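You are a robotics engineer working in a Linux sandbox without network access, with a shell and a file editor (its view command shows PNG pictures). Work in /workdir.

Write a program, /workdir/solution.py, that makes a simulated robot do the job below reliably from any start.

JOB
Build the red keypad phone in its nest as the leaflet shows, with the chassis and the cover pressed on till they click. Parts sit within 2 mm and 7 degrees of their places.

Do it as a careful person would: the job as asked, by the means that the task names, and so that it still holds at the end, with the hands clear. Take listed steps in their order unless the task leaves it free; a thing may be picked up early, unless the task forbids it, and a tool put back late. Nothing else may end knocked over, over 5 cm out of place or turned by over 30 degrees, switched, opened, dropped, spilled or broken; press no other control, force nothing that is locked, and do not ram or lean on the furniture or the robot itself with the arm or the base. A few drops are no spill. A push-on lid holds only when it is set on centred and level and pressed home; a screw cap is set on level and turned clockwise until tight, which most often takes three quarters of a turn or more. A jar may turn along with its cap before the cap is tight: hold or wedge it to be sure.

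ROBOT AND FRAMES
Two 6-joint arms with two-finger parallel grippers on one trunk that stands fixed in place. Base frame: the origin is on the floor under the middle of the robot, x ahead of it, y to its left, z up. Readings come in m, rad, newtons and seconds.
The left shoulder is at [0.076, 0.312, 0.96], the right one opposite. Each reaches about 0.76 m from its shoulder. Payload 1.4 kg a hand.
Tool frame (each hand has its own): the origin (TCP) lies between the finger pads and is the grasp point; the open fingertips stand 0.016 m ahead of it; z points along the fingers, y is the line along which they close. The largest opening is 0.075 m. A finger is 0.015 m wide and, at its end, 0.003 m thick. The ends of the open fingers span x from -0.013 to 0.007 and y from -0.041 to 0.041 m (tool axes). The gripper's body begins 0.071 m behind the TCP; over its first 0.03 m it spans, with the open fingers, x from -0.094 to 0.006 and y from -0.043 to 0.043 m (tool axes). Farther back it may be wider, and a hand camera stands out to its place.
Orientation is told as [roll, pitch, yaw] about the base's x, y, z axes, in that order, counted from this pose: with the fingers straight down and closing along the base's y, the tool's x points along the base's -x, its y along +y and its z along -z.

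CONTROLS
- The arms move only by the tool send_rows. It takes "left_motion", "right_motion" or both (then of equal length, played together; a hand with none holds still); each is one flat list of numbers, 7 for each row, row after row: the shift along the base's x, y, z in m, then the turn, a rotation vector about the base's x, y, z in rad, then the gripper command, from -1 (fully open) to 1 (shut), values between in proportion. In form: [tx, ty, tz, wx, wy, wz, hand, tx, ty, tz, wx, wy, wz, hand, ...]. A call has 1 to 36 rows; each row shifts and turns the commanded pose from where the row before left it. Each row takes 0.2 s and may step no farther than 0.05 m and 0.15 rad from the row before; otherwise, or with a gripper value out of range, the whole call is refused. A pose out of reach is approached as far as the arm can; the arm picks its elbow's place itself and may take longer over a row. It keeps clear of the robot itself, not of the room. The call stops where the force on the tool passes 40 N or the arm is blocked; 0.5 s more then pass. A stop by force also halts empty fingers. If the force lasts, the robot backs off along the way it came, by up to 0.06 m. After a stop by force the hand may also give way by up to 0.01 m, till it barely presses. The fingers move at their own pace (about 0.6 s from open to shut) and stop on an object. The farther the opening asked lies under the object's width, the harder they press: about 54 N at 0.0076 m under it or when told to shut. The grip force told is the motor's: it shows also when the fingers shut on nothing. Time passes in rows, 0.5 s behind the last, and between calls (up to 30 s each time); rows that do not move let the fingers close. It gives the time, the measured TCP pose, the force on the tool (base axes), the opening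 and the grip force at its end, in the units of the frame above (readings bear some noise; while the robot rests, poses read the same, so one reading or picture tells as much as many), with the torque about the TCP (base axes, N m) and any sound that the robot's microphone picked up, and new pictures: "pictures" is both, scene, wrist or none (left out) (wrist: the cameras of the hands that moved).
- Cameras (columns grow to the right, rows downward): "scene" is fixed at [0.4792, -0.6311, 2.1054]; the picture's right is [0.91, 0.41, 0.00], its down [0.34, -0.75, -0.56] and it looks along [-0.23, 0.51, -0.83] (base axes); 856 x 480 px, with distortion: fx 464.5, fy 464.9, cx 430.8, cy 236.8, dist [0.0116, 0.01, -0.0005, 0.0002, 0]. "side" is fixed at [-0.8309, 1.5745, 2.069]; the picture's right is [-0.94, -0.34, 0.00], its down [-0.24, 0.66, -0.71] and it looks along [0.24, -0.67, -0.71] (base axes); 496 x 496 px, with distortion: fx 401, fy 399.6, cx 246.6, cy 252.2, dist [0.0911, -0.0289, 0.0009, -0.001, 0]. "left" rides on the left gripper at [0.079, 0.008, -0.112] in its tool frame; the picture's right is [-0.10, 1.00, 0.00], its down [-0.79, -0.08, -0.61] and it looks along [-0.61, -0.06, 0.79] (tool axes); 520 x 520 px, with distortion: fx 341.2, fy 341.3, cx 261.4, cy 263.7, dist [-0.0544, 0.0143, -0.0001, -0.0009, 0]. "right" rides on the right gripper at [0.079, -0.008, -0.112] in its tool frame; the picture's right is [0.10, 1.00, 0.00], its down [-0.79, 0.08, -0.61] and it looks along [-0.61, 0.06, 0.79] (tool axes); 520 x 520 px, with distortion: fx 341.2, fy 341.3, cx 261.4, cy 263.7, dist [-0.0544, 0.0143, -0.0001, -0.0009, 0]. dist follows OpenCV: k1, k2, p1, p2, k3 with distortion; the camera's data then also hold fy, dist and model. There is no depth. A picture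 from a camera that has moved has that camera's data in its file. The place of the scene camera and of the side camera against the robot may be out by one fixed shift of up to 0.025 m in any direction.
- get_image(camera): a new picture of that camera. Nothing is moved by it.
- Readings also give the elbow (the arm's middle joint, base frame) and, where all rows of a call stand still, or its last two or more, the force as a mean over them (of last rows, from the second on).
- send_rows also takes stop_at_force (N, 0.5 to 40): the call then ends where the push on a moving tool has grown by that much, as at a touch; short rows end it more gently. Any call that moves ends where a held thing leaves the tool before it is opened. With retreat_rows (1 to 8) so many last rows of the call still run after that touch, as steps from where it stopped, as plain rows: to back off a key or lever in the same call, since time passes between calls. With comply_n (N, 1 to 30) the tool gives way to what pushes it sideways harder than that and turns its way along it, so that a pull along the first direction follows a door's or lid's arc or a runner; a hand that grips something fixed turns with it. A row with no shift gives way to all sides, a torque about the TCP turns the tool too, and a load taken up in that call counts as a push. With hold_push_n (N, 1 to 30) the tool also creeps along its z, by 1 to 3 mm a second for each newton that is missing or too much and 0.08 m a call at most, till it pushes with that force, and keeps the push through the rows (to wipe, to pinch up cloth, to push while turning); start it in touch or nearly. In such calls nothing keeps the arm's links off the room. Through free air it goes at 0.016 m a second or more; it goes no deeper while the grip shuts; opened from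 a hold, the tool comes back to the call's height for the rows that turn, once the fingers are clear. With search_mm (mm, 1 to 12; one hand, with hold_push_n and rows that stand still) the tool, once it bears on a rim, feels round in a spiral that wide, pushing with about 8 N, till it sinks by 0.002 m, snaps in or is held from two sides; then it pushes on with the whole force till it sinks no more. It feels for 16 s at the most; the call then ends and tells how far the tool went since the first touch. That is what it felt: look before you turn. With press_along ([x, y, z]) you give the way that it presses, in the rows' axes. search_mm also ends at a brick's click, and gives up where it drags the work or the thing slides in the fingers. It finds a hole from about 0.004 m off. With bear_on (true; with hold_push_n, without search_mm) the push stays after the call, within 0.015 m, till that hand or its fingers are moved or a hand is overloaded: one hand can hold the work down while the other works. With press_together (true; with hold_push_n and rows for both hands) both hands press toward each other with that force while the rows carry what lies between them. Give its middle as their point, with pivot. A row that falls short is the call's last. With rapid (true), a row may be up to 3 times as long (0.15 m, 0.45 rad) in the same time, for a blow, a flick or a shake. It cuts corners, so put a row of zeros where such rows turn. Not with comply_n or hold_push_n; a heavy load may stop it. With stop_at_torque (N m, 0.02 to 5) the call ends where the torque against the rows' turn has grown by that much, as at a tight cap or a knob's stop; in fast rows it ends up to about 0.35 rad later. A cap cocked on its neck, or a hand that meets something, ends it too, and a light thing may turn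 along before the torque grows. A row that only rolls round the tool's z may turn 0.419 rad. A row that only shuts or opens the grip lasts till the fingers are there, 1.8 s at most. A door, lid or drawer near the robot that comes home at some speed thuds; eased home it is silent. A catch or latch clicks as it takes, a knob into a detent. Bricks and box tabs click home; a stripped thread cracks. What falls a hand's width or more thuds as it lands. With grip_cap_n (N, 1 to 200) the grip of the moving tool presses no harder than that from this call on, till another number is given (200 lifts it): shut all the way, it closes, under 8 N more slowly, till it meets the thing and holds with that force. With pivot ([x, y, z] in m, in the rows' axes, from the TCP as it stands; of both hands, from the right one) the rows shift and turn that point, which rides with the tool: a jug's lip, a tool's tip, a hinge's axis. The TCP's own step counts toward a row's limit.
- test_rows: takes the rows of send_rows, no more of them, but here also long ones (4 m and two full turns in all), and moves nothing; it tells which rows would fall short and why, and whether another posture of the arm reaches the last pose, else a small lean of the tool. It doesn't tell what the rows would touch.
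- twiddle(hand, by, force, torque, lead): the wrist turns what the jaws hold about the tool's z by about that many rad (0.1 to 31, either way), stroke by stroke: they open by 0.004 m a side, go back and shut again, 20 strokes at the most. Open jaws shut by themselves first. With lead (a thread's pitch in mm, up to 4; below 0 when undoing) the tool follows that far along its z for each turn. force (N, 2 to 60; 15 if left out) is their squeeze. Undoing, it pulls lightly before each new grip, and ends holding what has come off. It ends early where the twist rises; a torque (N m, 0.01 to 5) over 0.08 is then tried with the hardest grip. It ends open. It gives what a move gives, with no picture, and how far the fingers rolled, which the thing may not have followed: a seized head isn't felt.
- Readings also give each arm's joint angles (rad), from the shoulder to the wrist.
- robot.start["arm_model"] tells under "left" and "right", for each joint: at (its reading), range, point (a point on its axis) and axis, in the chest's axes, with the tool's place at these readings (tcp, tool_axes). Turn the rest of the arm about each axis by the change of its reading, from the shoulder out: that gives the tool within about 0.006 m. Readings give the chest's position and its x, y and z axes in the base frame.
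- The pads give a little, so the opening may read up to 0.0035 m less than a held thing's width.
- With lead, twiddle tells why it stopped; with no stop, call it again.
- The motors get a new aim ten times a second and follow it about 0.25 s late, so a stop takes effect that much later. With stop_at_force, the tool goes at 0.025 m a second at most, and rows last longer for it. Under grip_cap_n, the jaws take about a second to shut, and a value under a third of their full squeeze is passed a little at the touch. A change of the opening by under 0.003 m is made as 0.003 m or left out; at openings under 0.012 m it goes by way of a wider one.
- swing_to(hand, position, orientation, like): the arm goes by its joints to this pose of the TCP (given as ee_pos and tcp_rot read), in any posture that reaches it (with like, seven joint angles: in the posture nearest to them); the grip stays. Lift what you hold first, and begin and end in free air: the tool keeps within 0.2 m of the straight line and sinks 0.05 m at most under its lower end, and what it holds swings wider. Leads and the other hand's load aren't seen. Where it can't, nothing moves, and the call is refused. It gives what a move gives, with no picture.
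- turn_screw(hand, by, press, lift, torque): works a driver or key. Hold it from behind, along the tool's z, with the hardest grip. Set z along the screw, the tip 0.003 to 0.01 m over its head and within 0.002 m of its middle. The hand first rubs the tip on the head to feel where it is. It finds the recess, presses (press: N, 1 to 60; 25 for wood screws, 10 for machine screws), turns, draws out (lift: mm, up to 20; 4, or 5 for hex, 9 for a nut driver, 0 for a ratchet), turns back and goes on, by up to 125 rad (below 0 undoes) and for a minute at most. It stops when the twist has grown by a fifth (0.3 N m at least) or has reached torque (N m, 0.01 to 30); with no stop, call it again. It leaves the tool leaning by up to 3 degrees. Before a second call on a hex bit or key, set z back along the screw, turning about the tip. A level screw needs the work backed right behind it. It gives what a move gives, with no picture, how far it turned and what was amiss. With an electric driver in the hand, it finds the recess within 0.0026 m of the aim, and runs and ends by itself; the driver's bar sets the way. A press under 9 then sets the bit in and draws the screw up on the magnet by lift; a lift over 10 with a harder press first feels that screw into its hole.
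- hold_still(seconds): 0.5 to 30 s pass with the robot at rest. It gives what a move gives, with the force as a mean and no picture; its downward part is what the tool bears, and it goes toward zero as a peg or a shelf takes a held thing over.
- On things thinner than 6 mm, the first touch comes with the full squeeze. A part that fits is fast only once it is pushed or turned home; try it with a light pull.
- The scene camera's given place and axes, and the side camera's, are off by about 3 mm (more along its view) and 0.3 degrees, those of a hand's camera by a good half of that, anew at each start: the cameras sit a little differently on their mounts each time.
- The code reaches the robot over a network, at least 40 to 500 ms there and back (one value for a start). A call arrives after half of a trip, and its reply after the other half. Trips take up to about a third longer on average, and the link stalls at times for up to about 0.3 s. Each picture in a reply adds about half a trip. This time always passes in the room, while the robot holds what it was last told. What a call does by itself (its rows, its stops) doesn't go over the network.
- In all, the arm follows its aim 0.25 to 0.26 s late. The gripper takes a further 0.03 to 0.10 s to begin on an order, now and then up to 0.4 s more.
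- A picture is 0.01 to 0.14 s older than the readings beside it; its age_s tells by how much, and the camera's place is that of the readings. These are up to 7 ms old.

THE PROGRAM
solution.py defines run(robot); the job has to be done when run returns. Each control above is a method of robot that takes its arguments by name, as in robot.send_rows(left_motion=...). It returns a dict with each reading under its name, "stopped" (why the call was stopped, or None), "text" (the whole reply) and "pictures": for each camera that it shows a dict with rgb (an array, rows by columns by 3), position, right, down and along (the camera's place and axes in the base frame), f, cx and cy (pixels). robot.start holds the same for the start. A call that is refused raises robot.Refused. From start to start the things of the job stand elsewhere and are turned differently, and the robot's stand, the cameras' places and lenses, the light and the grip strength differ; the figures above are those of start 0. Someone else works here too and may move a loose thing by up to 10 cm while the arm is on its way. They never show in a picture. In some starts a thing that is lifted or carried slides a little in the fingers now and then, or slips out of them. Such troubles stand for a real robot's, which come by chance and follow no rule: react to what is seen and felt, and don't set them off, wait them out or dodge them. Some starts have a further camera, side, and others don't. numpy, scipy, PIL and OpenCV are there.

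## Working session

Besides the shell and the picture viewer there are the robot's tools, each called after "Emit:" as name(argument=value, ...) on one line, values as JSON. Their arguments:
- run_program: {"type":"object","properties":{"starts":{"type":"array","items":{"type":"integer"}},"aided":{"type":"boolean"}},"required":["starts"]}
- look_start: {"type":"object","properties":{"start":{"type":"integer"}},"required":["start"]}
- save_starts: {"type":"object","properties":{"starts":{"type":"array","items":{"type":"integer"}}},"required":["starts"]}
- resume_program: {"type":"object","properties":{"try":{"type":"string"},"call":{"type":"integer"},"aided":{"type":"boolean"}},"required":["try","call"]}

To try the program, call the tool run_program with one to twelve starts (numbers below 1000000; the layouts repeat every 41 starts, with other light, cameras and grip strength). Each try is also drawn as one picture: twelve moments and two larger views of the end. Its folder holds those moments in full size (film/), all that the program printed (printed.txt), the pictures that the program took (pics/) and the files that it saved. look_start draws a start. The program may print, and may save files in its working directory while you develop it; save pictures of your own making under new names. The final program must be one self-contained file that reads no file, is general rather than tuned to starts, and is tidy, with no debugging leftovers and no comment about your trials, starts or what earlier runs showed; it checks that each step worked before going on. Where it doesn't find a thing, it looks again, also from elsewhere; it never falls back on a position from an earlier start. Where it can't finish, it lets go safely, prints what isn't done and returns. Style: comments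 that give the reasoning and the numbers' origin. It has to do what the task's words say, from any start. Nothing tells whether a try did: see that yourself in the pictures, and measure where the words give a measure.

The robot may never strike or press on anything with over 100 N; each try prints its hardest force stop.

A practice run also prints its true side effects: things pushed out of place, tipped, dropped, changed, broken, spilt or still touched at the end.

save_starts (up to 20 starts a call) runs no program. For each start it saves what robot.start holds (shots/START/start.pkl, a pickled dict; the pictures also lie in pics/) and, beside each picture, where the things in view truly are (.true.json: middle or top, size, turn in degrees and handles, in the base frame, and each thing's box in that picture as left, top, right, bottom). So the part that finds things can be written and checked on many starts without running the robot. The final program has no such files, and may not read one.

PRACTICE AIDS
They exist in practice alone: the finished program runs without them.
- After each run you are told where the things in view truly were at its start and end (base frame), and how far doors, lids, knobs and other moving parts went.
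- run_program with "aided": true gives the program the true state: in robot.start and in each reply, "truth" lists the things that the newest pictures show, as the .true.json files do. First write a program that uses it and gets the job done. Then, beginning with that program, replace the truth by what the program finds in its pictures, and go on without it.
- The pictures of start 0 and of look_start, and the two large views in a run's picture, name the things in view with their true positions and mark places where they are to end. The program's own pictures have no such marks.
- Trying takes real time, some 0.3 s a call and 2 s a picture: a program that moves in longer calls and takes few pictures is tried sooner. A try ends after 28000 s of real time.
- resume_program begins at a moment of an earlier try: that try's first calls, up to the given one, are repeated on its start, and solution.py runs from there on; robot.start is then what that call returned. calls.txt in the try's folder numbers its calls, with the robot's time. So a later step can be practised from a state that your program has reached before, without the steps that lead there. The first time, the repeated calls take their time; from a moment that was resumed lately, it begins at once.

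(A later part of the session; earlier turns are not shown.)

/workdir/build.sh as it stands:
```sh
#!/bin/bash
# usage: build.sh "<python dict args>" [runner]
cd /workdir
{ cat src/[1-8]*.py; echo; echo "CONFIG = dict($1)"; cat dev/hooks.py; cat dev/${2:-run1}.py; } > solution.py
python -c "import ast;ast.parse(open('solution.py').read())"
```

```bash
cd /workdir && cat src/50_world.py src/60_plan.py
```

```text
# --------------------------------------------------------------- the bench

BENCH_AREA = (0.14, 0.76, -0.52, 0.52)
# Where a hand's camera looks from when it searches: x, y (for the left hand), z and lean.
LOOKOUTS = [(0.24, 0.22, 1.0, -5), (0.36, 0.2, 1.0, 0), (0.46, 0.24, 0.92, 0), (0.52, 0.33, 0.92, 14),
            (0.48, 0.15, 0.91, 15), (0.24, 0.05, 0.97, -5), (0.26, 0.38, 0.97, -5), (0.36, 0.05, 0.93, 6)]
PARKED = (0.27, 0.4, 0.95)
ON_RISER = (0.2, 0.2, 0.05, 0.1, 0.1, 0.3)
LYING = (0, 0, 1.5, 2, 2, 0)            # on the bench, on a mat, or aslant on its edge
FALLEN = (3, 3, 1, 5, 5, 8)
# Where a lost part is sought from: metres ahead and aside of its last place, and the hand's turn.
SEARCH = [(0, 0, 0), (0.07, 0, 0), (-0.07, 0, 0), (0, 0.08, 50), (0, -0.08, -50), (0, 0, 80), (0, 0, -80)]


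class World:
    """What is known of the things on the bench, and the looking that keeps it true."""

    def __init__(self, robot):
        self.arms = {side: Arm(robot, side) for side in ('left', 'right')}
        self.things = {name: Thing(name, shape, flat_pose(0, 0, BENCH_Z)) for name, shape in SHAPES.items()}
        for mat, kit in KITS.items():
            for name, spot in kit.items():
                self[name].put(flat_pose(*np.array([*spot, RISER_TOP[mat]]) * MM), ON_RISER, self[mat])
        self.known, self.fixes = [], {}

    def __getitem__(self, name):
        return self.things[name]

    def group(self, host):
        """The host and all that it carries."""
        return sorted((thing for thing in self.things.values() if host in thing.chain()), key=lambda thing: thing is not host)

    def park(self, arm):
        x, y, z = PARKED
        arm.travel(pose(tool_axes(0), [x, y * np.sign(arm.pivots[0, 1]), z]), pictures='none')

    def lookout(self, arm, number):
        x, y, z, lean = LOOKOUTS[number]
        arm.travel(pose(tool_axes(0, lean * DEG), [x, y * np.sign(arm.pivots[0, 1]), z]), FULL_OPENING)
        return arm.view()

    def survey(self):
        """Find the mats, the nest, the chassis and the cover."""
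        views = []
        for side, arm in self.arms.items():
            self.make_way(arm)
            mine = [self.lookout(arm, number) for number in range(3)]
            settle_camera(mine)
            arm.cast = colour_cast(mine)
            for view in mine:
                view.cast = arm.cast
            self.find(self[side + ' mat'], [(arm, view) for view in mine[:2]], [arm], first=True)
            self.square_up(arm, self[side + ' mat'], mine)
            views += [(arm, view) for view in mine]
        for name in ('nest', 'chassis', 'battery cover'):
            self.find(self[name], views, list(self.arms.values())[::-1])

    def square_up(self, arm, mat, views):
        """One picture can't tell a turned mat from a turned hand; the hand's way over the mat can."""
        seen = []
        for view in views:
            if self.fix(arm, mat, view, 0.7):
                seen.append((arm.hand.place, view.read))
        if len(seen) > 1:
            true, read = (np.array([complex(*frame[:2, 3]) for frame in frames]) for frames in zip(*seen))
            angle = np.angle(np.vdot(true - true.mean(), read - read.mean()))
            shift = read.mean() - true.mean() * np.exp(1j * angle)
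            change = flat_pose(shift.real, shift.imag, 0, angle)
            mat.put(change @ mat.place, SURE)
            arm.hand.place = change @ seen[-1][0]
            arm.learn_error(seen[-1][1])
        arm.note(arm.reply)

    def make_way(self, arm):
        """Park the other arm if it is on this side of its shoulder."""
        for other in self.arms.values():
            if other is not arm and (other.read[1, 3] * np.sign(other.pivots[0, 1]) < 0.33 or other.read[2, 3] < 0.9):
                self.park(other)

    def find(self, thing, views, arms, first=False):
        """Search the views for the thing, and then new ones from the other lookouts."""
        if self.spot(thing, views, BENCH_AREA, first):
            return
        for number in list(range(3, len(LOOKOUTS))) + [2, 1, 0]:
            for arm in arms:
                self.make_way(arm)
                if self.spot(thing, [(arm, self.lookout(arm, number))], BENCH_AREA, first):
                    return
        raise Trouble(f'the {thing.name} is not to be seen')

    def spot(self, thing, views, area, first=False):
        """Put a loose thing where the views show it best; False if none shows it well."""
        group = self.group(thing)
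        others = [other for other in self.known if other not in group]
        cell = np.clip(np.hypot(*thing.shape.size[:2]) / 45, 1 * MM, 5 * MM)
        trials = []
        for arm, view in views:
            arm.hand.put(arm.true_of(view.read), SURE)
            thing.put(flat_pose(0, 0, BENCH_Z), SURE)
            found = sightings(view, group, others, area, cell)
            trials += [(score, place, arm, view) for score, place in found]
        best = None
        for _, place, arm, view in sorted(trials, key=lambda trial: -trial[0])[:2 if first else 6]:
            for half_turn in (0,) if first else (0, np.pi):
                # Before its first fix a hand's tilt is some degrees out; only then is it fitted too.
                arm.hand.put(arm.true_of(view.read), (5, 5, 5, 4, 4, 2) if first else (0, 0, 2, 0.3, 0.3, 0))
                lying = (1.5, 1.5, 1.5) if thing.name not in (*KITS, 'nest') else (0, 0, 0)
                thing.put(place @ flat_pose(0, 0, lying[0] * MM, half_turn), (40, 40, *lying, 15))
                edges = fit(view, group + others, [arm.hand, thing], (12, 9, 6, 4, 3, 2), group)
                share, count = edges.agreement() if edges else (0, 0)
                merit = share ** 2 * np.sqrt(count)
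                note('spot', thing.name, arm.side, thing.place[:3, 3], yaw_of(thing.place) / DEG, share, count)
                if share > 0.6 and count > 30 and (best is None or merit > best[0]):
                    best = merit, thing.place, arm, view, arm.hand.place
        if best is not None:
            _, place, arm, view, arm.hand.place = best
            thing.put(place, SURE if thing.name in (*KITS, 'nest') else LYING)
            self.known = others + group
            if first:
                arm.learn_error(view.read)
        for arm, _ in views:
            arm.note(arm.reply)
        return best is not None

    def refind(self, arm, part):
        """Search round its last place for a part that has slipped or been moved, and then all over."""
        last = part.frame
        self.known = [thing for thing in self.known if thing is not part]
        heading = np.arctan2(*(last[:2, 3] - arm.pivots[0, :2])[::-1])
        # From this height the smallest part is some 15 px long and the view covers 9 cm to each side.
        height = 0.09 + 0.8 * part.shape.size.max()
        for ahead, aside, swing in SEARCH:
            middle = apply(flat_pose(*last[:2, 3], BENCH_Z, heading), [ahead, aside, 0])
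            frames = [pose(axes, middle - axes[:, 2] * height)
                      for axes in (tool_axes(heading + swing * DEG, lean * DEG) for lean in (0, 15, -15, 30, 45))]
            frames = [frame for frame in frames if arm.room(frame, 0.3) > 0.05]
            if frames:
                arm.travel(frames[0], FULL_OPENING)
                if self.make_out(arm, part, last, middle, 0.12):
                    return
        for number in range(len(LOOKOUTS)):
            for arm in self.arms.values():
                self.make_way(arm)
                self.lookout(arm, number)
                if self.make_out(arm, part, last, arm.hand.place[:3, 3], 0.2):
                    return
        raise Trouble(f'the {part.name} is not to be seen')

    def nearest_root(self, point):
        def distance(root):
            beyond = np.abs(apply(inverse(root.frame), point)[:2]) - root.shape.size[:2] / 2
            return np.linalg.norm(np.maximum(beyond, 0))

        root = min((self[name] for name in ('nest', *KITS)), key=distance)
        return root, distance(root)

    def make_out(self, arm, part, last, middle, span):
        """Seek the part in the newest picture, lying on whatever is there; False if it doesn't show."""
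        view, others = arm.view(), self.known
        self.fix(arm, self.nearest_root(middle)[0], view, 0.6)
        eye, top = arm.camera.frame[:3, 3], [0, 0, part.shape.high[0, 2]]
        part.put(flat_pose(0, 0, BENCH_Z + 0.007), SURE)
        area = np.repeat(middle[:2], 2) + [-span, span, -span, span]
        cell = np.clip(np.hypot(*part.shape.size[:2]) / 45, 1 * MM, 5 * MM)
        best = None
        for score, seen in sightings(view, [part], others, area, cell, 4):
            ray = apply(seen, top) - eye
            for quarter in range(4):
                place = seen @ flat_pose(0, 0, 0, quarter * np.pi / 2)
                for _ in range(3):
                    # The part is where the ray to its top meets the height that it would lie at.
                    place = rested(others, part, place)
                    place[:3, 3] += eye + ray * (apply(place, top)[2] - eye[2]) / ray[2] - apply(place, top)
                for reaches in ((8, 6, 4, 3), (3.01, 2)):
                    part.put(place, FALLEN)
                    edges = fit(view, others + [part], [part], reaches, [part])
                    place = rested(others, part, part.place)
                share = edges.agreement()[0] if edges else 0
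                alike = resemblance(view, others + [part], part)
                # A part that looks the same both ways round has most likely kept its turn.
                merit = share * alike * (1 + 0.06 * np.cos(yaw_of(part.place) - yaw_of(last)))
                note('make out', part.name, score, part.place[:3, 3] / MM, yaw_of(part.place) / DEG, share, alike)
                if share > 0.45 and alike > 0.35 and (best is None or merit > best[0]):
                    best = merit, part.place
        if best is not None:
            root, distance = self.nearest_root(best[1][:3, 3])
            if part.shape.size.max() > 0.1 and distance > 0:
                part.put(best[1], LYING)
            else:
                part.put(inverse(root.frame) @ best[1], FALLEN, root)
            self.known = others + [part]
        record(self, arm, part, view, None)
        return best is not None

    def attend(self, arm, root):
        """Take up the hand's error as it was last seen at this root."""
        if (arm.side, root.name) in self.fixes:
            arm.error = self.fixes[arm.side, root.name][1]
            arm.note(arm.reply)

    def look(self, arm, root, part=None):
        """Fix the hand, what it holds and what the root carries by the newest picture."""
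        last = self.fixes.get((arm.side, root.name))
        moved = step_between(last[0], arm.read) if last else np.ones(6)
        edges = self.fix(arm, root, arm.view(), min(1, np.linalg.norm(moved[:3]) / 0.4 + np.linalg.norm(moved[3:]) / 6), part)
        if edges is None:
            self.fixes.pop((arm.side, root.name), None)
            raise Lost(root)
        arm.learn_error(arm.read)
        self.fixes[arm.side, root.name] = arm.read, arm.error
        return edges

    def fix(self, arm, root, view, far, part=None):
        """Fit a view; far (0 to 1) tells how far the hand has come since its error was last seen."""
        hand, lens = arm.hand, arm.camera.place
        ground = [thing for thing in self.known if root in thing.chain()]
        tracked = ground + [thing for thing in self.known if hand in thing.chain()]
        if part is not root and part in ground:
            ground.remove(part)
        start = arm.true_of(view.read)
        hand.put(start, np.repeat([1.5 + 9 * far, 0.25 + far], 3))

        def swings():
            yield np.zeros(3)
            if best is None or best[0][1] < (0.6 if far < 0.1 else 0.8):
                hand.place = start
                yield from camera_turns(view, self.known, (4 + 4 * far) * DEG, ground, 2)

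        best = None
        for swing in swings():
            hand.place = start @ lens @ pose(turn(swing), np.zeros(3)) @ inverse(lens)
            edges = fit(view, self.known, [hand], (9, 6, 4, 3), ground)
            if edges and (best is None or edges.agreement()[::-1] > best[0]):
                best = edges.agreement()[::-1], hand.place
        if best is None or best[0][0] < 30 or best[0][1] < 0.4:
            hand.place = start
            record(self, arm, root, view, None)
            return None
        hand.place = best[1]
        if part is not None and part is not root:
            slide_to_fit([view], self.known, part)
        edges = fit(view, self.known, [hand] + [thing for thing in tracked if thing.doubt.any()], (3.01, 2.5, 2), tracked)
        record(self, arm, root, view, edges)
        return edges


# ---------------------------------------------------------------- planning

Step = namedtuple('Step', 'part host seat wall tip across squeeze')
# The leaflet's steps in order. seat: the part's place in its host (mm). wall: how high the walls
# or pins that guide it stand over the seat. tip: the fingertips' height over its underside, chosen
# to clear these walls. across: the axes along which the fingers have room beside it. squeeze: in N.
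STEPS = [
    Step('face shell', 'nest', (0, 0, 7.6), 3.8, 1.0, 'y', 20),
    Step('microphone', 'face shell', (53.7, 0, 1.7), 2.3, 2.3, 'xy', 15),
    Step('earpiece', 'face shell', (-53.1, 0, 1.7), 2.3, 2.3, 'xy', 15),
    Step('keypad', 'face shell', (23.8, 0, 1.7), 2.3, 2.3, 'y', 15),
    Step('display', 'face shell', (-23.5, 0, 1.7), 2.3, 2.3, 'y', 15),
    Step('main board', 'face shell', (0, 0, 6.3), 3, -1.0, 'y', 15),
    Step('chassis', 'face shell', (0, 0, 4.5), 4, 2.0, 'y', 25),
    Step('vibration motor', 'chassis', (-17.8, 0, 7.05), 3, 2.6, 'y', 15),
    Step('torch lamp', 'chassis', (-50.8, 15.6, 7.05), 3, 2.8, 'xy', 15),
    Step('camera', 'chassis', (-50.8, -8, 7.05), 3, 2.8, 'x', 15),
    Step('aerial', 'chassis', (53.4, 0, 7.05), 3, 2.8, 'xy', 15),
    Step('loudspeaker', 'chassis', (-33, 0, 7.05), 3, 2.8, 'y', 15),
    Step('test card', 'chassis', (-2.7, 0, 10.2), 1.8, -1.6, 'y', 14),
    Step('small battery', 'chassis', (28, 0, 7.05), 3, 2.8, 'y', 20),
    Step('battery cover', 'chassis', (0, 0, 7.9), 3, 2.0, 'y', 25),
]
CLICKING = ('chassis', 'battery cover')
LEANS = (0, 5, -5, 10, -10, 15, 20, -20, 25, 30, 35, 40)
DETOUR_COST = 1.5                       # as much as a lean of 18 degrees
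Grip = namedtuple('Grip', 'arm hold width yaw lean')


def hold_on(shape, yaw, lean, tip):
    """The hand's frame in a part's frame, with the fingers' patch of contact at the part's middle."""
    x, z = (values.ravel() for values in np.meshgrid(np.arange(-20, 6.1, 0.2), np.arange(FINGER_END, 0, -0.2)))
    # The inner face of a finger: a straight front edge, a flat end and a slanting back edge.
    face = np.c_[x, 0 * x, z][x > -6.3 - 0.73 * (FINGER_END - z)] * MM
    axes = tool_axes(yaw, lean)
    face = face @ axes.T
    lift = tip - face[:, 2].min()
    touching = (face[:, 2] + lift >= 0) & (face[:, 2] + lift <= shape.high[0, 2])
    return pose(axes, [*-face[touching, :2].mean(0), lift])


def grips_on(shape, arms, across, tip):
    """All the ways to hold a part; at yaw 0 the fingers close along its y."""
    return [Grip(arm, hold_on(shape, yaw * DEG, lean * DEG, tip * MM), shape.size[int(yaw % 180 == 0)], yaw, lean)
            for lean in LEANS for yaw in (0, 90, 180, 270) for arm in arms
            if 'xy'[yaw % 180 == 0] in across and shape.size[int(yaw % 180 == 0)] < FULL_OPENING - 0.01]


def awkwardness(grip, *places):
    """How poor a grip is for a part at these places: a lean narrows both the hold and the view."""
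    room = 1
    for place in places:
        end = place @ grip.hold
        room = min(room, grip.arm.room(end))
        if room < 0.07 or grip.arm.room(raised(end, TRAVEL_Z + 0.005 - end[2, 3]), 0.4) < 0.07:
            return np.inf
    return (grip.lean / 15) ** 2 + 0.1 / room


def ranked(grips, *places):
    """The grips that reach all the places, as (cost, grip), best first."""
    costs = [(awkwardness(grip, *places), grip) for grip in grips]
    return sorted((entry for entry in costs if entry[0] < np.inf), key=lambda entry: entry[0])


def allowed(grip, *places):
    return grip.arm.clears_body(*[place @ grip.hold for place in places])


def crowding(world, part, grip):
    """How far (mm) other things stand up beside the part where the open fingers must go."""
    along, across = np.meshgrid(np.linspace(-7, 7, 6) * MM, grip.width / 2 + np.linspace(1, 8, 5) * MM)
    spots = np.c_[np.tile(along.ravel(), 2), np.r_[across.ravel(), -across.ravel()], np.zeros(2 * along.size)]
    spots = apply(part.frame @ flat_pose(0, 0, 0, grip.yaw * DEG), spots)
    others = [thing for thing in world.known if thing is not part]
    return max(0, (heights(others, spots) - spots[:, 2]).max() / MM)


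def stages(world, part):
    """For twelve turns of the part, the place nearest to the nest's front with room for it and the fingers."""
    length, width = sorted(part.shape.size[:2])[::-1]
    spine = np.linspace(-0.5, 0.5, 5)[:, None] * (length - width) * np.eye(3)[part.shape.size[:2].argmax()]
    spots = np.stack(np.meshgrid(np.arange(0.25, 0.55, 0.01), np.arange(-0.4, 0.4, 0.01), BENCH_Z), -1).reshape(-1, 3)
    spots = spots[np.linalg.norm(spots - world['nest'].frame[:3, 3] + [0.07, 0, 0], axis=1).argsort()]
    for yaw in np.arange(12) * 30 * DEG:
        points = spots[:, None] + apply(flat_pose(0, 0, 0, yaw), spine)
        clear = np.ones(len(spots), bool)
        for thing in world.known:
            if thing is not part:
                beyond = np.abs(apply(inverse(thing.frame), points)[..., :2]) - thing.shape.size[:2] / 2
                clear &= np.linalg.norm(np.maximum(beyond, 0), axis=2).min(1) > width / 2 + 0.02
        if clear.any():
            yield flat_pose(*spots[clear.argmax()], yaw)


def plan(world, step, seat, failed):
    """The grip for the part where it lies, and where to put it down for a better one (None: straight to its seat).

    failed lists the grips (side, yaw, lean) that have been tried in vain at this place.
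    """
    part, arms = world[step.part], world.arms.values()
    fitting = ranked(grips_on(part.shape, arms, step.across, step.tip), seat)
    options = [(cost, grip, None, None) for cost, grip in ranked([grip for _, grip in fitting], part.frame, seat)]
    # What is thin can't be taken up from the bench again. Anything else goes by the bench if that
    # gives a better grip, or if it has fallen: there it lies flat and at a known height.
    if step.tip > 0 and fitting:
        fallen = part.doubt[2] > 0.5 * MM and part.host is not None
        options *= not fallen
        fetching = sorted(((0.15 * cost + crowding(world, part, grip), grip) for cost, grip
                           in ranked(grips_on(part.shape, arms, 'xy', 0.5), part.frame)), key=lambda entry: entry[0])[:8]
        for stage in stages(world, part):
            way = np.linalg.norm((stage - seat)[:2, 3])
            for later_cost, later in ranked([grip for _, grip in fitting[:4]], stage, seat)[:2]:
                options += [(DETOUR_COST + cost + 0.15 * awkwardness(grip, stage) + later_cost + 2 * way, grip, stage, later)
                            for cost, grip in fetching]
    for cost, grip, stage, later in sorted(options, key=lambda option: option[0] + 2 * failed.count(name_of(option[1])))[:40]:
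        if cost < np.inf and (allowed(grip, part.frame, seat) if stage is None
                              else allowed(grip, part.frame, stage) and allowed(later, stage, seat)):
            return grip, stage
    raise Trouble(f'no hand reaches the {part.name}')


def name_of(grip):
    return grip.arm.side, grip.yaw, grip.lean
```

```bash
cd /workdir && cat src/30_vision.py src/35_find.py
```

```text
# ------------------------------------------------------------------ seeing

SURE = (0, 0, 0, 0, 0, 0)


def tints(rgb):
    """Colours as log ratios of red and blue to green, which shade leaves alone, and log brightness."""
    logs = np.log(np.asarray(rgb, np.float32) + 12)
    return np.stack([logs[..., 0] - logs[..., 1], logs[..., 2] - logs[..., 1], logs.mean(-1)], -1)


def hues(rgb):
    """Tints with the brightness played down: a shadow can reverse its step at an edge, but not the hue's."""
    return tints(rgb) * np.float32([1, 1, 0.4])


class Thing:
    """A rigid thing: its shape, and its place in the frame of its host.

    The host is what carries it (a mat, the nest, the chassis, a hand), or None for what lies
    on the bench. Pictures may move the place away from the expected one as far as the doubt
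    allows: the standard deviations of three shifts (mm) and three turns (degrees), in its own axes.
    """

    def __init__(self, name, shape, place, doubt=SURE, host=None):
        self.name, self.shape = name, shape
        self.put(place, doubt, host)

    def put(self, place, doubt, host=None):
        self.place, self.expected, self.host = place, place, host
        self.doubt = np.array(doubt, float) * [MM, MM, MM, DEG, DEG, DEG]

    def chain(self):
        return [self] + (self.host.chain() if self.host else [])

    @property
    def frame(self):
        return self.host.frame @ self.place if self.host else self.place


class View:
    """One picture of a hand's camera; the camera is a Thing riding on the hand."""

    def __init__(self, picture, camera, opening):
        self.camera, self.opening, self.cast = camera, opening, np.zeros(3)
        self.rgb = picture['rgb']
        self.size = np.array(self.rgb.shape[1::-1])
        self.focal = np.array([picture['f'], picture.get('fy', picture['f'])])
        self.centre = np.array([picture['cx'], picture['cy']])
        self.dist = np.array(picture.get('dist', np.zeros(5)), float)
        self.smooth = cv2.GaussianBlur(self.rgb.astype(np.float32), (0, 0), 0.6)
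        self.free = self.free_of_hand()
        # How much darker a pixel is than its surroundings, scaled to compare with the step at an edge.
        light = np.log(self.smooth.mean(2) + 12)
        self.darkness = 250 * (cv2.GaussianBlur(light, (0, 0), 2.5) - cv2.GaussianBlur(light, (0, 0), 0.9))

    def pin(self, thing):
        """Keep this view where it is against a thing, whatever the hand does next."""
        self.camera = Thing('eye', None, inverse(thing.frame) @ self.camera.frame, SURE, thing)
        return self

    def pixels(self, points):
        """Where points, given in the camera's axes, show in the picture."""
        depth = np.maximum(points[..., 2], 1e-3)
        x, y = np.clip(points[..., 0] / depth, -2, 2), np.clip(points[..., 1] / depth, -2, 2)
        k1, k2, p1, p2, k3 = self.dist
        r2 = x * x + y * y
        gain = 1 + r2 * (k1 + r2 * (k2 + r2 * k3))
        bent = np.stack([x * gain + 2 * p1 * x * y + p2 * (r2 + 2 * x * x),
                         y * gain + p1 * (r2 + 2 * y * y) + 2 * p2 * x * y], -1)
        return bent * self.focal + self.centre

    def project(self, points):
        return self.pixels(apply(inverse(self.camera.frame), points))

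    def free_of_hand(self, margin=3):
        """Mask of the pixels that neither fingers nor gripper body hide."""
        hidden = np.zeros(self.rgb.shape[:2], np.uint8)
        for side in (-1, 1):
            for piece in FINGER_PIECES:
                corners = finger_points(piece, side, self.opening)
                outline = self.pixels(apply(inverse(self.camera.place), corners))
                cv2.fillConvexPoly(hidden, cv2.convexHull(np.round(outline).astype(np.int32)), 1)
        hidden[int(self.centre[1] + BODY_BELOW * self.focal[1]):] = 1
        hidden[[0, -1]] = hidden[:, [0, -1]] = 1
        return cv2.dilate(hidden, np.ones((2 * margin + 1,) * 2, np.uint8)) == 0

    def shows(self, pixels):
        index = np.clip(np.round(pixels), 0, self.size - 1).astype(int)
        return self.free[index[..., 1], index[..., 0]]

    def colours(self, pixels):
        grid = pixels.astype(np.float32)
        return cv2.remap(self.smooth, grid[..., 0], grid[..., 1], cv2.INTER_CUBIC,
                         borderMode=cv2.BORDER_REPLICATE)


def cast(things, origin, rays):
    """Trace rays through the things' blocks: (length, colour, thing index) of the first hits."""
    length = np.where(rays[:, 2] < 0, (BENCH_Z - origin[2]) / np.minimum(rays[:, 2], -1e-6), 1e3)
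    colour = np.tile(np.array(BENCH, float), (len(rays), 1))
    owner = np.full(len(rays), -1)
    for number, thing in enumerate(things):
        shape, back = thing.shape, inverse(thing.frame)
        start = apply(back, origin)
        local = rays @ back[:3, :3].T
        rate = 1 / np.where(np.abs(local) < 1e-9, 1e-9, local)
        a, b = (shape.low.min(0) - start) * rate, (shape.high.max(0) - start) * rate
        near = np.nonzero(np.minimum(a, b).max(1) <= np.maximum(a, b).min(1))[0]
        if not len(near):
            continue
        low, high, middle, straight, radius, wall = (values[:len(shape.colour)] for values in (
            shape.low, shape.high, shape.middle, shape.straight, shape.radius, shape.wall))
        a, b = (low - start) * rate[near, None], (high - start) * rate[near, None]
        entries = np.minimum(a, b)
        entry, leave = entries.max(2), np.maximum(a, b).min(2)
        on_top = entries[..., 2] == entry
        # How far inside the rounded outline the ray is, on entering and on leaving a block.
        inside = []
        for way in (entry, leave):
            beyond = np.abs(start[:2] + way[..., None] * local[near, None, :2] - middle) - straight
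            outside = np.maximum(beyond, 0)
            inside.append(radius - np.hypot(outside[..., 0], outside[..., 1]) - np.minimum(beyond.max(2), 0))
        hits = (entry <= leave) & (entry > 0) & (np.maximum(*inside) > -1e-7)
        hollow = inside[0] > wall
        on_top = np.where(hollow, inside[1] > 1e-6, on_top)
        entry = np.where(hits, np.where(hollow, leave, entry), np.inf)
        block, rows = entry.argmin(1), np.arange(len(near))
        first = entry[rows, block] < length[near]
        rows, block, near = rows[first], block[first], near[first]
        length[near], owner[near] = entry[rows, block], number
        colour[near] = shape.colour[block] * np.where(on_top[rows, block], 1, SIDE_SHADE)[:, None]
    return length, colour, owner


class Edges:
    """The points of the things' edges that a view should show, with the colour step at each."""

    def __init__(self, view, things, tracked=None):
        self.view, self.things = view, things
        camera = view.camera.frame
        found = []
        for number, thing in enumerate(things):
            if tracked is not None and thing not in tracked:
                continue
            shape, to_camera = thing.shape, inverse(camera) @ thing.frame
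            points = apply(to_camera, shape.points)
            pixels = view.pixels(points)
            along = view.pixels(apply(to_camera, shape.points + shape.along * shape.spacing[:, None])) - pixels
            spacing = np.linalg.norm(along, axis=1) + 1e-9
            # About one point in 3.5 px: closer ones would only repeat each other.
            keep = (points[:, 2] > 0.03) & view.shows(pixels) & (shape.lot < spacing / (3.5 if shape.size[0] > 0.03 else 1.5))
            normal = along[keep, ::-1] / spacing[keep, None] * [-1, 1]
            found.append((np.full(keep.sum(), number), np.nonzero(keep)[0], points[keep], normal, shape.lines[keep]))
        owner, index, points, normal, lines = (np.concatenate(column) for column in zip(*found))
        across = np.array([-2.2, -0.7, 0.7, 2.2])
        rays = np.repeat((points / points[:, 2:])[:, None], 4, 1)
        rays[..., :2] += normal[:, None] * across[:, None] / view.focal
        depth, colour, hit = cast(things, camera[:3, 3], rays.reshape(-1, 3) @ camera[:3, :3].T)
        depth, colour, hit = depth.reshape(-1, 4), colour.reshape(-1, 4, 3), hit.reshape(-1, 4)
        steps = np.diff(hues(colour), axis=1)
        # The three steps' strengths, in brightness or in hue, on the scale of the colour values.
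        sizes = np.maximum(np.linalg.norm(np.diff(colour, axis=1), axis=2), 300 * np.linalg.norm(steps[..., :2], axis=2))
        strength, beside = sizes[:, 1], sizes[:, [0, 2]].max(1)
        seen = (hit[:, 1:3] == owner[:, None]).any(1) & (depth[:, 1:3].min(1) > points[:, 2] - 1.5 * MM)
        # A second edge right beside this one would pull it off its place.
        keep = seen & np.where(lines, sizes.max(1) < 45, (strength > 45) & (beside < 0.6 * strength))
        strength[lines] = 120
        self.owner, self.index, self.normal = owner[keep], index[keep], normal[keep]
        self.lines = lines[keep]
        self.step = steps[keep, 1] / (np.linalg.norm(steps[keep, 1], axis=1, keepdims=True) + 1e-9)
        self.trust = np.minimum(strength[keep] / 120, 1) / (1 + 3 * beside[keep] / strength[keep])
        self.local = np.zeros((len(self.owner), 3))
        for number in np.unique(self.owner):
            mine = self.owner == number
            self.local[mine] = things[number].shape.points[self.index[mine]]
            self.trust[mine] *= things[number].shape.trust[self.index[mine]]

    def in_camera(self):
        points, back = np.zeros_like(self.local), inverse(self.view.camera.frame)
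        for number in np.unique(self.owner):
            mine = self.owner == number
            points[mine] = apply(back @ self.things[number].frame, self.local[mine])
        return points

    def search(self, reach):
        """Find each edge in the picture, up to reach pixels to either side."""
        pixels = self.view.pixels(self.in_camera())
        across = np.arange(-reach - 1, reach + 1.01, 0.5)
        line = pixels[:, None] + self.normal[:, None] * across[:, None]
        sideways = (self.normal[:, ::-1] * [1, -1])[:, None]
        profile = sum(self.view.colours(line + sideways * shift) for shift in (-1, 0, 1)) / 3
        size = np.linalg.norm(profile[:, 2:] - profile[:, :-2], axis=2)
        hue = hues(np.maximum(profile, 0))
        slope = cv2.blur(hue[:, 2:] - hue[:, :-2], (3, 1))
        match = (slope * self.step[:, None]).sum(2) / (np.linalg.norm(slope, axis=2) + 1e-6)
        score = size * np.clip(0.3 + match, 0, 1)
        if self.lines.any():
            grid = line[self.lines, 1:-1].astype(np.float32)
            score[self.lines] = cv2.remap(self.view.darkness, grid[..., 0], grid[..., 1], cv2.INTER_CUBIC).clip(0)
        middle = score[:, 1:-1]
        peaks = (middle >= score[:, :-2]) & (middle > score[:, 2:]) & self.view.shows(line[:, 2:-2])
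        ranked = np.sqrt(middle) * peaks * np.exp(-0.5 * (across[2:-2] / reach) ** 2)
        best, rows = ranked.argmax(1) + 1, np.arange(len(pixels))
        before, peak, after = score[rows, best - 1], score[rows, best], score[rows, best + 1]
        fine = np.clip(0.25 * (before - after) / np.minimum(before - 2 * peak + after, -1e-6), -0.5, 0.5)
        self.found = pixels + self.normal * (across[best + 1] + fine)[:, None]
        self.weight = self.trust * (ranked.max(1) > 0) * np.clip((peak - 4) / 16, 0, 1)

    def misses(self):
        return ((self.view.pixels(self.in_camera()) - self.found) * self.normal).sum(1)

    def slopes(self, free):
        """How each miss changes with a step of each of the free things."""
        camera, points = self.view.camera, self.in_camera()
        push = np.c_[self.normal * self.view.focal, np.zeros(len(points))] / points[:, 2:]
        push[:, 2] = -(push[:, :2] * points[:, :2]).sum(1) / points[:, 2]
        columns = []
        for thing in free:
            moved = np.array([thing in other.chain() for other in self.things], float)[self.owner]
            moved -= thing in camera.chain()
            to_thing = inverse(thing.frame) @ camera.frame
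            local_push = push @ to_thing[:3, :3].T * moved[:, None]
            columns += [local_push, np.cross(apply(to_thing, points), local_push)]
        return np.hstack(columns)

    def agreement(self, thing=None, within=1.0):
        """(share, number) of the expected edge points that the picture has where they should be."""
        mine = np.ones(len(self.owner), bool) if thing is None else self.owner == self.things.index(thing)
        good = (np.abs(self.misses()) < within) & (self.weight > 0.25 * self.trust) & mine
        return self.trust[good].sum() / max(self.trust[mine].sum(), 1e-6), int(good.sum())


def fit_views(views, things, free, reaches, tracked=None, blur=1.0):
    """Move the free things, within their doubt, till the edges lie on those of the pictures.

    Neighbouring points err together, so each counts as if it were good to blur pixels only.
    """
    firmness = np.concatenate([1 / np.maximum(thing.doubt, 1e-7) ** 2 for thing in free])
    for number, reach in enumerate(reaches):
        if number == 0 or reaches[number - 1] > 3:
            found = [edges for edges in (Edges(view, things, tracked) for view in views) if len(edges.owner) >= 8]
        if not found:
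            break
        for edges in found:
            edges.search(reach)
        for scale in (reach / 2, reach / 3, reach / 4):
            misses, slopes, weight = (np.concatenate(column) for column in zip(
                *[(edges.misses(), edges.slopes(free), edges.weight) for edges in found]))
            weight = weight / (1 + (misses / scale) ** 2) ** 2 / (blur * max(1, reach / 3)) ** 2
            off = np.concatenate([step_between(thing.expected, thing.place) for thing in free])
            normal = slopes.T @ (slopes * weight[:, None]) + np.diag(firmness)
            steps = -np.linalg.solve(normal, slopes.T @ (weight * misses) + firmness * off)
            for thing, step in zip(free, steps.reshape(-1, 6)):
                thing.place = nudged(thing.place, step)
    return found


def fit(view, things, free, reaches, tracked=None):
    """The same for one picture: its edges, or None if it should show too few."""
    found = fit_views([view], things, free, reaches, tracked)
    return found[0] if found else None


def likeness(edges, points, pick, blur):
    """How well the picture bears out the picked edge points, for each set of places in the camera's axes."""
    view = edges.view
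    blurred = cv2.GaussianBlur(hues(view.smooth), (0, 0), blur)
    slope = np.dstack([cv2.Sobel(blurred, -1, 1, 0), cv2.Sobel(blurred, -1, 0, 1)]) / 8
    slope *= view.free[..., None] / (np.linalg.norm(slope, axis=2, keepdims=True) + 0.035 / blur)
    dark = cv2.GaussianBlur(view.darkness.clip(0), (0, 0), 0.7 * blur)
    slope = np.dstack([slope, view.free * dark / (dark + 10)])
    wanted = np.c_[(edges.normal[pick, :, None] * edges.step[pick, None]).reshape(-1, 6), edges.lines[pick]]
    wanted = wanted.astype(np.float32)
    scores = []
    for batch in np.array_split(points, 1 + len(points) // 500):
        index = np.clip(np.round(view.pixels(batch)), 0, view.size - 1).astype(int)
        scores.append(np.maximum(np.einsum('tpc,pc->tp', slope[index[..., 1], index[..., 0]], wanted), 0).mean(1))
    return np.concatenate(scores)


def strongest(edges, count):
    """A spread of the most trusted edge points."""
    return np.argsort(-edges.trust * (1 + np.cos(np.arange(len(edges.trust)) * 2.4)))[:count]


def camera_turns(view, things, span, tracked=None, count=3):
    """The turns of the camera, up to span about each axis, that best lay the edges on the picture."""
    edges = Edges(view, things, tracked)
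    if len(edges.owner) < 8:
        return []
    pick = strongest(edges, 220)
    # 0.8 degrees are 5 px, the width of the blurred edges; a roll moves them half as far.
    tilts, rolls = (np.arange(-round(span / step), round(span / step) + 1) * step
                    for step in (0.8 * DEG, 1.6 * DEG))
    turns = np.stack(np.meshgrid(tilts, tilts, rolls), -1).reshape(-1, 3)
    scores = likeness(edges, edges.in_camera()[pick].astype(np.float32) @ turn(turns).astype(np.float32), pick, 2.5)
    best = []
    while len(best) < count and scores.max() > 0:
        best.append(turns[scores.argmax()])
        scores[np.linalg.norm((turns - best[-1]) * [1, 1, 0.5], axis=1) < 1.7 * DEG] = 0
    return best


def slide_to_fit(views, things, part):
    """Try the part at all shifts and turns in its own plane, up to three times its doubt, and keep the best."""
    # Steps of about a pixel at the part's rim.
    pace = np.array([0.4 * MM, 0.4 * MM, 0.8 * MM / np.hypot(*part.shape.size[:2])])
    doubt = np.maximum(part.doubt[[0, 1, 5]], pace / 3)
    counts = np.minimum(np.round(3 * doubt / pace), [12, 12, 6])
    steps = np.stack(np.meshgrid(*[np.arange(-count, count + 1) for count in counts]), -1).reshape(-1, 3) * pace
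    scores = np.full(len(steps), 1e-9)
    for view in views:
        edges = Edges(view, things, [part])
        if len(edges.owner) >= 4:
            pick = strongest(edges, 120)
            moved = edges.local[pick] @ turn(steps[:, 2:] * [0, 0, -1]) + (steps * [1, 1, 0])[:, None]
            scores += likeness(edges, apply(inverse(view.camera.frame) @ part.frame, moved).astype(np.float32), pick, 0.7)
    x, y, yaw = steps[(scores * (1 - 0.01 * ((steps / doubt) ** 2).sum(1))).argmax()]
    part.place = part.place @ flat_pose(x, y, 0, yaw)


# ----------------------------------------------------------------- finding

def colour_cast(views):
    """What a camera adds to the tints, judged by the bench, which fills most of a view from above."""
    seen = np.concatenate([tints(view.smooth[view.free][::7]) for view in views]) - tints(BENCH)
    cast_now = np.zeros(3)
    for width in (0.25, 0.15, 0.08):
        cast_now = np.median(seen[np.abs(seen - cast_now)[:, :2].max(1) < width], 0)
    return cast_now


def unlikeness(seen, colour):
    """0 for the same colour, 1 for another one. Glare pales strong colours, shadows darken all."""
    wanted = tints(colour)
    off = seen - wanted
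    spread = 0.09 + 0.3 * np.hypot(wanted[..., 0], wanted[..., 1])
    return 1 - np.exp(-0.5 * ((off[..., :2] ** 2).sum(-1) / spread ** 2 + (off[..., 2] / 0.55) ** 2))


def top_grid(part, count, share=1.0):
    """A grid of points over this share of a part's top, in its own frame."""
    steps = np.linspace(-share / 2, share / 2, count)
    x, y = np.meshgrid(steps * part.shape.size[0], steps * part.shape.size[1])
    return np.c_[x.ravel(), y.ravel(), np.full(count * count, part.shape.high[0, 2])]


def resemblance(view, things, part):
    """How far (0 to 1) the picture has the part's colours rather than those of what is behind it."""
    spots, eye = apply(part.frame, top_grid(part, 15, 0.85)), view.camera.frame[:3, 3]
    _, colours, owner = cast(things, eye, spots - eye)
    behind = hues(cast([thing for thing in things if thing is not part], eye, spots - eye)[1])
    pixels = view.project(spots)
    seen = hues(view.colours(pixels[None]).clip(0))[0] - view.cast * [1, 1, 0.4]
    # 0 at the colour behind, 1 at the part's; a spot counts by how much these two differ.
    step = hues(colours) - behind
    weight = (step ** 2).sum(1) + 1e-9
    share = np.clip(((seen - behind) * step).sum(1) / weight, 0, 1)
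    weight = np.minimum(weight, 0.1) * (owner == things.index(part)) * view.shows(pixels)
    return (share * weight).sum() / (weight.sum() + 0.05)


def heights(things, points):
    """The height of the topmost surface over each point of the bench."""
    above = np.r_[points[:, :2].mean(0), 50]
    rays = np.c_[points[:, :2], np.full(len(points), BENCH_Z)] - above
    return above[2] + rays[:, 2] * cast(things, above, rays)[0]


def rested(things, part, frame):
    """How the part lies when it is let down on the things at this frame's x, y and turn."""
    level = flat_pose(*frame[:2, 3], 0, yaw_of(frame))
    grid = top_grid(part, 15, 0.95) * [1, 1, 0]
    # Its underside is the plane that is lowest at its middle of all those that clear the things.
    z, *slope = linprog([1, 0, 0], -np.c_[np.ones(len(grid)), grid[:, :2]], -heights(things, apply(level, grid)),
                        bounds=[(None, None), (-1, 1), (-1, 1)]).x
    return level @ pose(turn(np.arctan([slope[1], -slope[0], 0])), [0, 0, z])


def sightings(view, group, others, area, cell, count=3):
    """Likely places (score, frame) of group[0], with what it carries, in the area (x0, x1, y0, y1).

    The picture is laid flat on the level of the thing's top, and the thing's colours as seen
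    from above are slid over it at every turn. A cell counts as far as it looks more like the
    thing than like the grounds; a band round the thing counts against it if it looks alike too.
    """
    thing = group[0]
    frame, size = thing.frame, thing.shape.size
    radius = np.hypot(*size[:2]) / 2 + 3 * cell
    half = int(radius / cell)
    xs, ys = (np.arange(low - half * cell, high + half * cell, cell) for low, high in (area[:2], area[2:]))
    level = frame[2, 3] + thing.shape.high[0, 2]
    grid = np.stack(np.broadcast_arrays(xs[:, None], ys, level), -1)
    pixels, eye = view.project(grid), view.camera.frame[:3, 3]
    seen, shown = tints(view.colours(pixels)) - view.cast, view.shows(pixels)
    behind = cast(others, eye, (grid - eye).reshape(-1, 3))[1].reshape(grid.shape)
    grounds = [behind, BENCH] + [BLUE] * bool(others and thing.name not in KITS)
    ground = np.min([unlikeness(seen, colour) for colour in grounds], 0)

    steps = np.arange(-2 * half, 2 * half + 1) * cell / 2
    spots = apply(frame, np.stack(np.broadcast_arrays(steps[:, None], steps, size[2]), -1).reshape(-1, 3))
    above = frame[:3, 3] + [0, 0, 50]
    _, colours, owner = cast(group, above, spots - above)
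    covered = (owner >= 0).reshape(len(steps), -1).astype(np.float32)
    palette, which, amount = np.unique(colours[owner >= 0], axis=0, return_inverse=True, return_counts=True)
    layers = []
    for number, colour in enumerate(palette):
        gain = (ground - unlikeness(seen, colour)) * shown
        if amount[number] >= 8:
            stencil = np.zeros(len(owner), np.float32)
            stencil[np.nonzero(owner >= 0)[0][which.ravel() == number]] = 1
            # The small marks tell which way round the thing lies, so they count the more.
            layers.append((gain, stencil.reshape(covered.shape) * min(3, float(amount.max() / amount[number]) ** 0.5)))
        if number == amount.argmax():
            layers.append((-np.maximum(gain, 0), cv2.dilate(covered, np.ones((9, 9))) - covered))

    turn_step = min(15 * DEG, 1.5 * cell / radius)
    yaws = np.linspace(-np.pi, np.pi, 2 * int(np.pi / turn_step), endpoint=False)
    best, best_yaw = -np.inf, 0
    for yaw in yaws:
        warp = cv2.getRotationMatrix2D((2 * half, 2 * half), yaw / DEG, 1)
        score = sum(cv2.matchTemplate(gain.astype(np.float32), cv2.blur(cv2.warpAffine(stencil, warp, covered.shape),
                                                                        (3, 3))[::2, ::2], cv2.TM_CCORR)
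                    for gain, stencil in layers) / covered.sum() * 4
        best, best_yaw = np.maximum(best, score), np.where(score > best, yaw, best_yaw)
    found = []
    rows, columns = np.indices(best.shape)
    while len(found) < count and best.max() > 0.1:
        row, column = np.unravel_index(best.argmax(), best.shape)
        found.append((best.max(), flat_pose(xs[row + half], ys[column + half], frame[2, 3], best_yaw[row, column])))
        best[np.hypot(rows - row, columns - column) * cell < size[:2].min() / 2 + cell] = 0
    return found


def settle_camera(views):
    """Correct the camera's place on the hand by the outline of the open fingers in these views."""
    view, camera = views[0], views[0].camera
    # The dark fingers stay put while the ground changes, so the brightest picture shows them clean.
    bright = np.max([other.smooth.max(2) for other in views], 0)
    corners = np.array([finger_points(FINGER_OUTLINE, side, view.opening) for side in (-1, 1)])
    spots = [(a, b, share) for a, b, count in ((0, 1, 5), (1, 2, 25), (3, 4, 20), (4, 5, 15), (0, 3, 2))
             for share in np.linspace(0.15, 0.8, count)]
    points = np.concatenate([[side[a] + (side[b] - side[a]) * share for a, b, share in spots] for side in corners])
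    ahead = points + 1e-3 * np.concatenate([[side[b] - side[a] for a, b, _ in spots] for side in corners])
    inner = np.repeat([finger_points([(0, 2, -10)], side, view.opening)[0] for side in (-1, 1)], len(spots), 0)
    given, step = camera.place, np.zeros(6)
    firmness = np.repeat([1 / (1.5 * MM) ** 2, 1 / (0.17 * DEG) ** 2], 3)

    def shown(where, step):
        return view.pixels(apply(inverse(nudged(given, step)), where))

    for reach in (14, 10, 8, 6, 4, 3, 2, 2):
        pixels = shown(points, step)
        normal = (shown(ahead, step) - pixels)[:, ::-1] * [-1, 1]
        normal *= np.sign(((pixels - shown(inner, step)) * normal).sum(1, keepdims=True))
        normal /= np.linalg.norm(normal, axis=1, keepdims=True)
        across = np.arange(-reach, reach + 0.01, 0.25)
        grid = (pixels[:, None] + normal[:, None] * across[:, None]).astype(np.float32)
        profile = cv2.remap(bright, grid[..., 0], grid[..., 1], cv2.INTER_CUBIC)
        rise = np.gradient(profile, axis=1) * (profile < 170)
        peak = np.maximum(rise - 0.7 * rise.max(1, keepdims=True), 0) + 1e-9
        peak *= np.abs(across - across[rise.argmax(1), None]) < 1.5
        misses = -(peak * across).sum(1) / peak.sum(1)
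        weight = 4 * (rise.max(1) > 4) / (1 + (misses / (reach / 8 + 0.1)) ** 2)
        slopes = np.stack([((shown(points, step + 1e-5 * unit) - pixels) * normal).sum(1) / 1e-5 for unit in np.eye(6)], 1)
        step -= np.linalg.solve(slopes.T @ (slopes * weight[:, None]) + np.diag(firmness),
                                slopes.T @ (weight * misses) + firmness * step)
    camera.put(nudged(given, step), SURE, camera.host)
    for other in views:
        other.free = other.free_of_hand()
```

```bash
cd /workdir && ./build.sh "resume=('021_start45',12), most=400" && ls runs | tail -30 && cat tools/lg.sh tools/d3.py tools/looks.py tools/ed.py tools/lib.py
```

```text
016_start45
017_start45
017_start7
018_start4
018_start5
019_start4
020_start4
021_start45
021_start46
021_start7
022_start45
023_start45
024_start45
025_start45
026_start45
027_start45
028_start4
028_start45
028_start5
028_start7
029_start3
029_start45
029_start5
030_start45
031_start45
031_start5
032_start45
033_start45
034_start45
035_start45
#!/bin/bash
# lg.sh RUN [from-step [to-step]]: compact log
f=$(ls -d /workdir/runs/$1*|head -1)/log.txt
sed -n "/=== step ${2:-0} /,/=== step ${3:-99} /p" $f | sed -E 's/ +/ /g; s/\[ /[/g; s/^\[([0-9]+)\|([0-9]+)\|[0-9]+\]/\1|\2/; s/-0\.0\b/0/g; s/([ [(])0\.0\b/\10/g; s/([ [(-])0\./\1./g' | cut -c1-${W:-170}
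import lib; from lib import *
class Fake:
    def __init__(s,st): s.start=st
NEST={0:(480,59),1:(432,108),10:(492,55),12:(391,-41),2:(385,8),3:(384,61),33:(492,8),5:(390,12),6:(392,-90),7:(438,11),8:(390,-88),9:(450,-35),4:(384,10)}
def layout(s):
    nx,ny=NEST[s]
    T=truths(s); W=World(Fake(pickle.load(open(f'/workdir/shots/{s}/start.pkl','rb'))))
    for m,ref in(('left mat','main board'),('right mat','small battery')):
        W[m].place=flat_pose(*T[ref]['centre'][:2],BENCH_Z,T[ref]['yaw']*DEG)@flat_pose(*(-np.array(KITS[m][ref])*MM),0)
    for n in('chassis','battery cover'): W[n].place=flat_pose(*T[n]['centre'][:2],BENCH_Z,T[n]['yaw']*DEG)
    W['nest'].place=flat_pose(nx*MM,ny*MM,BENCH_Z,-np.pi/2); W.known=list(W.things.values()); return W
def word(g): return f"{g.arm.side[0]}{'x' if abs(g.hold[0,1])>.5 else 'y'}{g.lean}"
if __name__=='__main__':
  for s in map(int,sys.argv[1:]) if sys.argv[1:] else NEST:
    W=layout(s); out=[]; t0=time.time()
    for st in STEPS:
        p=W[st.part]; goal=W[st.host].frame@flat_pose(*np.array(st.seat)*MM); w=st.part.split()[-1][:4]+':'
        try:
            for k in range(3):
                g,stage=plan(W,st,goal); w+=word(g)
                if stage is None: break
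                p.put(stage,SURE); w+=f'>({stage[0,3]:.2f},{stage[1,3]:.2f})'
        except Trouble: w+='NONE'
        out.append(w); p.put(flat_pose(*np.array(st.seat)*MM),SURE,W[st.host])
    print(f'{s:2d} {time.time()-t0:.0f}s',' '.join(out),flush=True)
import lib; from lib import *
# usage: looks.py run n1 n2 ... [-c halfsize] [-s scale] [-r] raw
a=sys.argv[1:]; run=glob.glob(f'/workdir/runs/{a[0]}*')[0]; half=130; sc=2; raw='-r' in a; cols=3
if '-c' in a: i=a.index('-c'); half=int(a[i+1]); del a[i:i+2]
if '-s' in a: i=a.index('-s'); sc=int(a[i+1]); del a[i:i+2]
if '-n' in a: i=a.index('-n'); cols=int(a[i+1]); del a[i:i+2]
ims=[]
for n in [x for x in a[1:] if x!='-r']:
    L=pickle.load(open(f'{run}/looks/{int(n):03d}.pkl','rb')); rgb=cv2.imdecode(L['pic']['rgb'],1)
    im=cv2.resize(rgb[...,::-1],None,fx=sc,fy=sc,interpolation=cv2.INTER_CUBIC).copy(); e=L['edges']
    if e and not raw:
        for p,b,w,t in zip(e['u'],e['r'],e['w'],e['t']):
            c=(0,255,0) if abs(b)<1 and w>.25*t else ((255,0,255) if w>.25*t else (255,255,0))
            cv2.circle(im,tuple((((p+.5)*sc-.5)*8).astype(int)),4+sc*2,c,-1,cv2.LINE_AA,3)
    if half<260:
        cx,cy=260,max(half,235); im=im[(cy-half)*sc:(cy+half)*sc,(cx-half)*sc:(cx+half)*sc]
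    im=np.ascontiguousarray(im[::-1,::-1]); cv2.putText(im,n,(5,20),0,.7,(0,255,255),2); ims.append(im)
sheet('p.png',ims,min(cols,len(ims)))
def sub(f,a,b,n=1):
    f='/workdir/'+f; s=open(f).read(); assert s.count(a)>=1,(f,a); open(f,'w').write(s.replace(a,b) if n==0 else s.replace(a,b,n))
def cut(f,a,b,new):
    f='/workdir/'+f; s=open(f).read(); i=s.index(a); j=s.index(b,i) if b else len(s); open(f,'w').write(s[:i]+new+s[j:])
import pickle,sys,glob,json,time; sys.path.insert(0,'/workdir/tools')
for f in sorted(glob.glob('/workdir/src/[1-8]*.py')): exec(compile(open(f).read(),f,'exec'))
np.set_printoptions(precision=2,suppress=True,linewidth=200)
def note(*a): pass
def record(*a): pass
def truths(s):
    T={}
    for f in glob.glob(f'/workdir/shots/{s%41}/pics/*.true.json'):
        for t in json.load(open(f))['things']: T[t['name']]=t
    return T
def draw(v,e,sc=2,crop=None):
    im=cv2.resize(v.rgb[...,::-1],None,fx=sc,fy=sc,interpolation=cv2.INTER_CUBIC)
    if e is not None:
        u=v.pixels(e.in_camera()); r=e.misses()
        for a,b,w,t in zip(u,r,e.weight,e.trust):
            c=(0,255,0) if abs(b)<1 and w>.25*t else ((255,0,255) if w>.25*t else (255,255,0))
            cv2.circle(im,tuple((((a+.5)*sc-.5)*8).astype(int)),4+sc*2,c,-1,cv2.LINE_AA,3)
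    if crop: im=im[crop[1]*sc:crop[3]*sc,crop[0]*sc:crop[2]*sc]
    return np.ascontiguousarray(im[::-1,::-1])
def sheet(name,ims,n):
    ims=list(ims)
    while len(ims)%n: ims.append(ims[0]*0)
    cv2.imwrite('/workdir/view/'+name,np.vstack([np.hstack(ims[i:i+n]) for i in range(0,len(ims),n)]))
def replies(run):
    out=[]
    with open(glob.glob(f'/workdir/runs/{run}*')[0]+'/replies.pkl','rb') as f:
        while True:
            try: out.append(pickle.load(f))
            except EOFError: return out
class Fake:
    def __init__(s,st): s.start=st
def fresh(run): return World(Fake(pickle.load(open(glob.glob(f'/workdir/runs/{run}*')[0]+'/start.pkl','rb'))))
_h={}; exec(open('/workdir/dev/hooks.py').read().replace('np.set_printoptions','#'),{**globals()},_h); load_state=_h['load_state']
def look_at(run,n,W=None):
    W=W or fresh(run); L=pickle.load(open(glob.glob(f'/workdir/runs/{run}*')[0]+f'/looks/{n:03d}.pkl','rb')); load_state(W,L['state'])
    arm=W.arms[L['side']]; pic=dict(L['pic']); pic['rgb']=cv2.imdecode(pic['rgb'],1)
    v=View(pic,arm.camera,L['opening']); v.cast=arm.cast; v.read=L['read']
    return W,arm,v,L
def truth(part): return ''
```

Emit:
resume_program(try="021_start45", call=337, aided=true)

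```text
start 45: the program ran to its end; ended at 970 s after 250 calls; force stops 0; side effects: kp cover is still touched; picture: runs/036_start45/film.png
truly, at the start (base frame, m): face shell middle [0.263, 0.246, 0.755], turned -92.0 degrees; earpiece middle [0.494, 0.28, 0.752], turned -92.0 degrees; display middle [0.428, 0.283, 0.752], turned -92.0 degrees; keypad middle [0.425, 0.199, 0.752], turned -92.0 degrees; microphone middle [0.491, 0.196, 0.752], turned -92.0 degrees; main board middle [0.349, 0.243, 0.751], turned -92.0 degrees; camera middle [0.441, -0.149, 0.753], turned -88.0 degrees; torch lamp middle [0.443, -0.193, 0.753], turned -88.0 degrees; loudspeaker middle [0.378, -0.276, 0.753], turned -88.0 degrees; vibration motor middle [0.445, -0.237, 0.753], turned -88.0 degrees; small battery middle [0.373, -0.162, 0.753], turned -88.0 degrees; aerial middle [0.376, -0.224, 0.753], turned -88.0 degrees; test card middle [0.446, -0.281, 0.75], turned -88.0 degrees; chassis middle [0.239, 0.016, 0.746], turned 28.0 degrees; battery cover middle [0.516, 0.047, 0.744], turned -91.0 degrees; blue parts mat middle [0.324, -0.22, 0.745], turned -88.0 degrees
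truly, at the end (base frame, m): face shell middle [0.384, 0.01, 0.753], turned -90.0 degrees; loudspeaker middle [0.385, 0.042, 0.762], turned -91.0 degrees; small battery middle [0.384, -0.018, 0.762], turned -91.0 degrees; aerial middle [0.384, -0.044, 0.762], turned -90.0 degrees; chassis middle [0.384, 0.01, 0.758], turned -91.0 degrees; battery cover middle [0.263, 0.003, 0.744], turned -150.0 degrees; blue parts mat middle [0.324, -0.22, 0.745], turned -88.0 degrees; blue parts mat middle [0.371, 0.242, 0.745], turned -92.0 degrees; thumb nut middle [0.269, 0.444, 0.747], turned -90.0 degrees
Traceback (most recent call last):
  File "solution.py", line 1730, in run
    job.assemble(STEPS[i])
    ~~~~~~~~~~~~^^^^^^^^^^
  File "solution.py", line 1655, in assemble
    raise Trouble(f'the {step.part} does not go into its seat')
<run_path>.Trouble: the battery cover does not go into its seat
```

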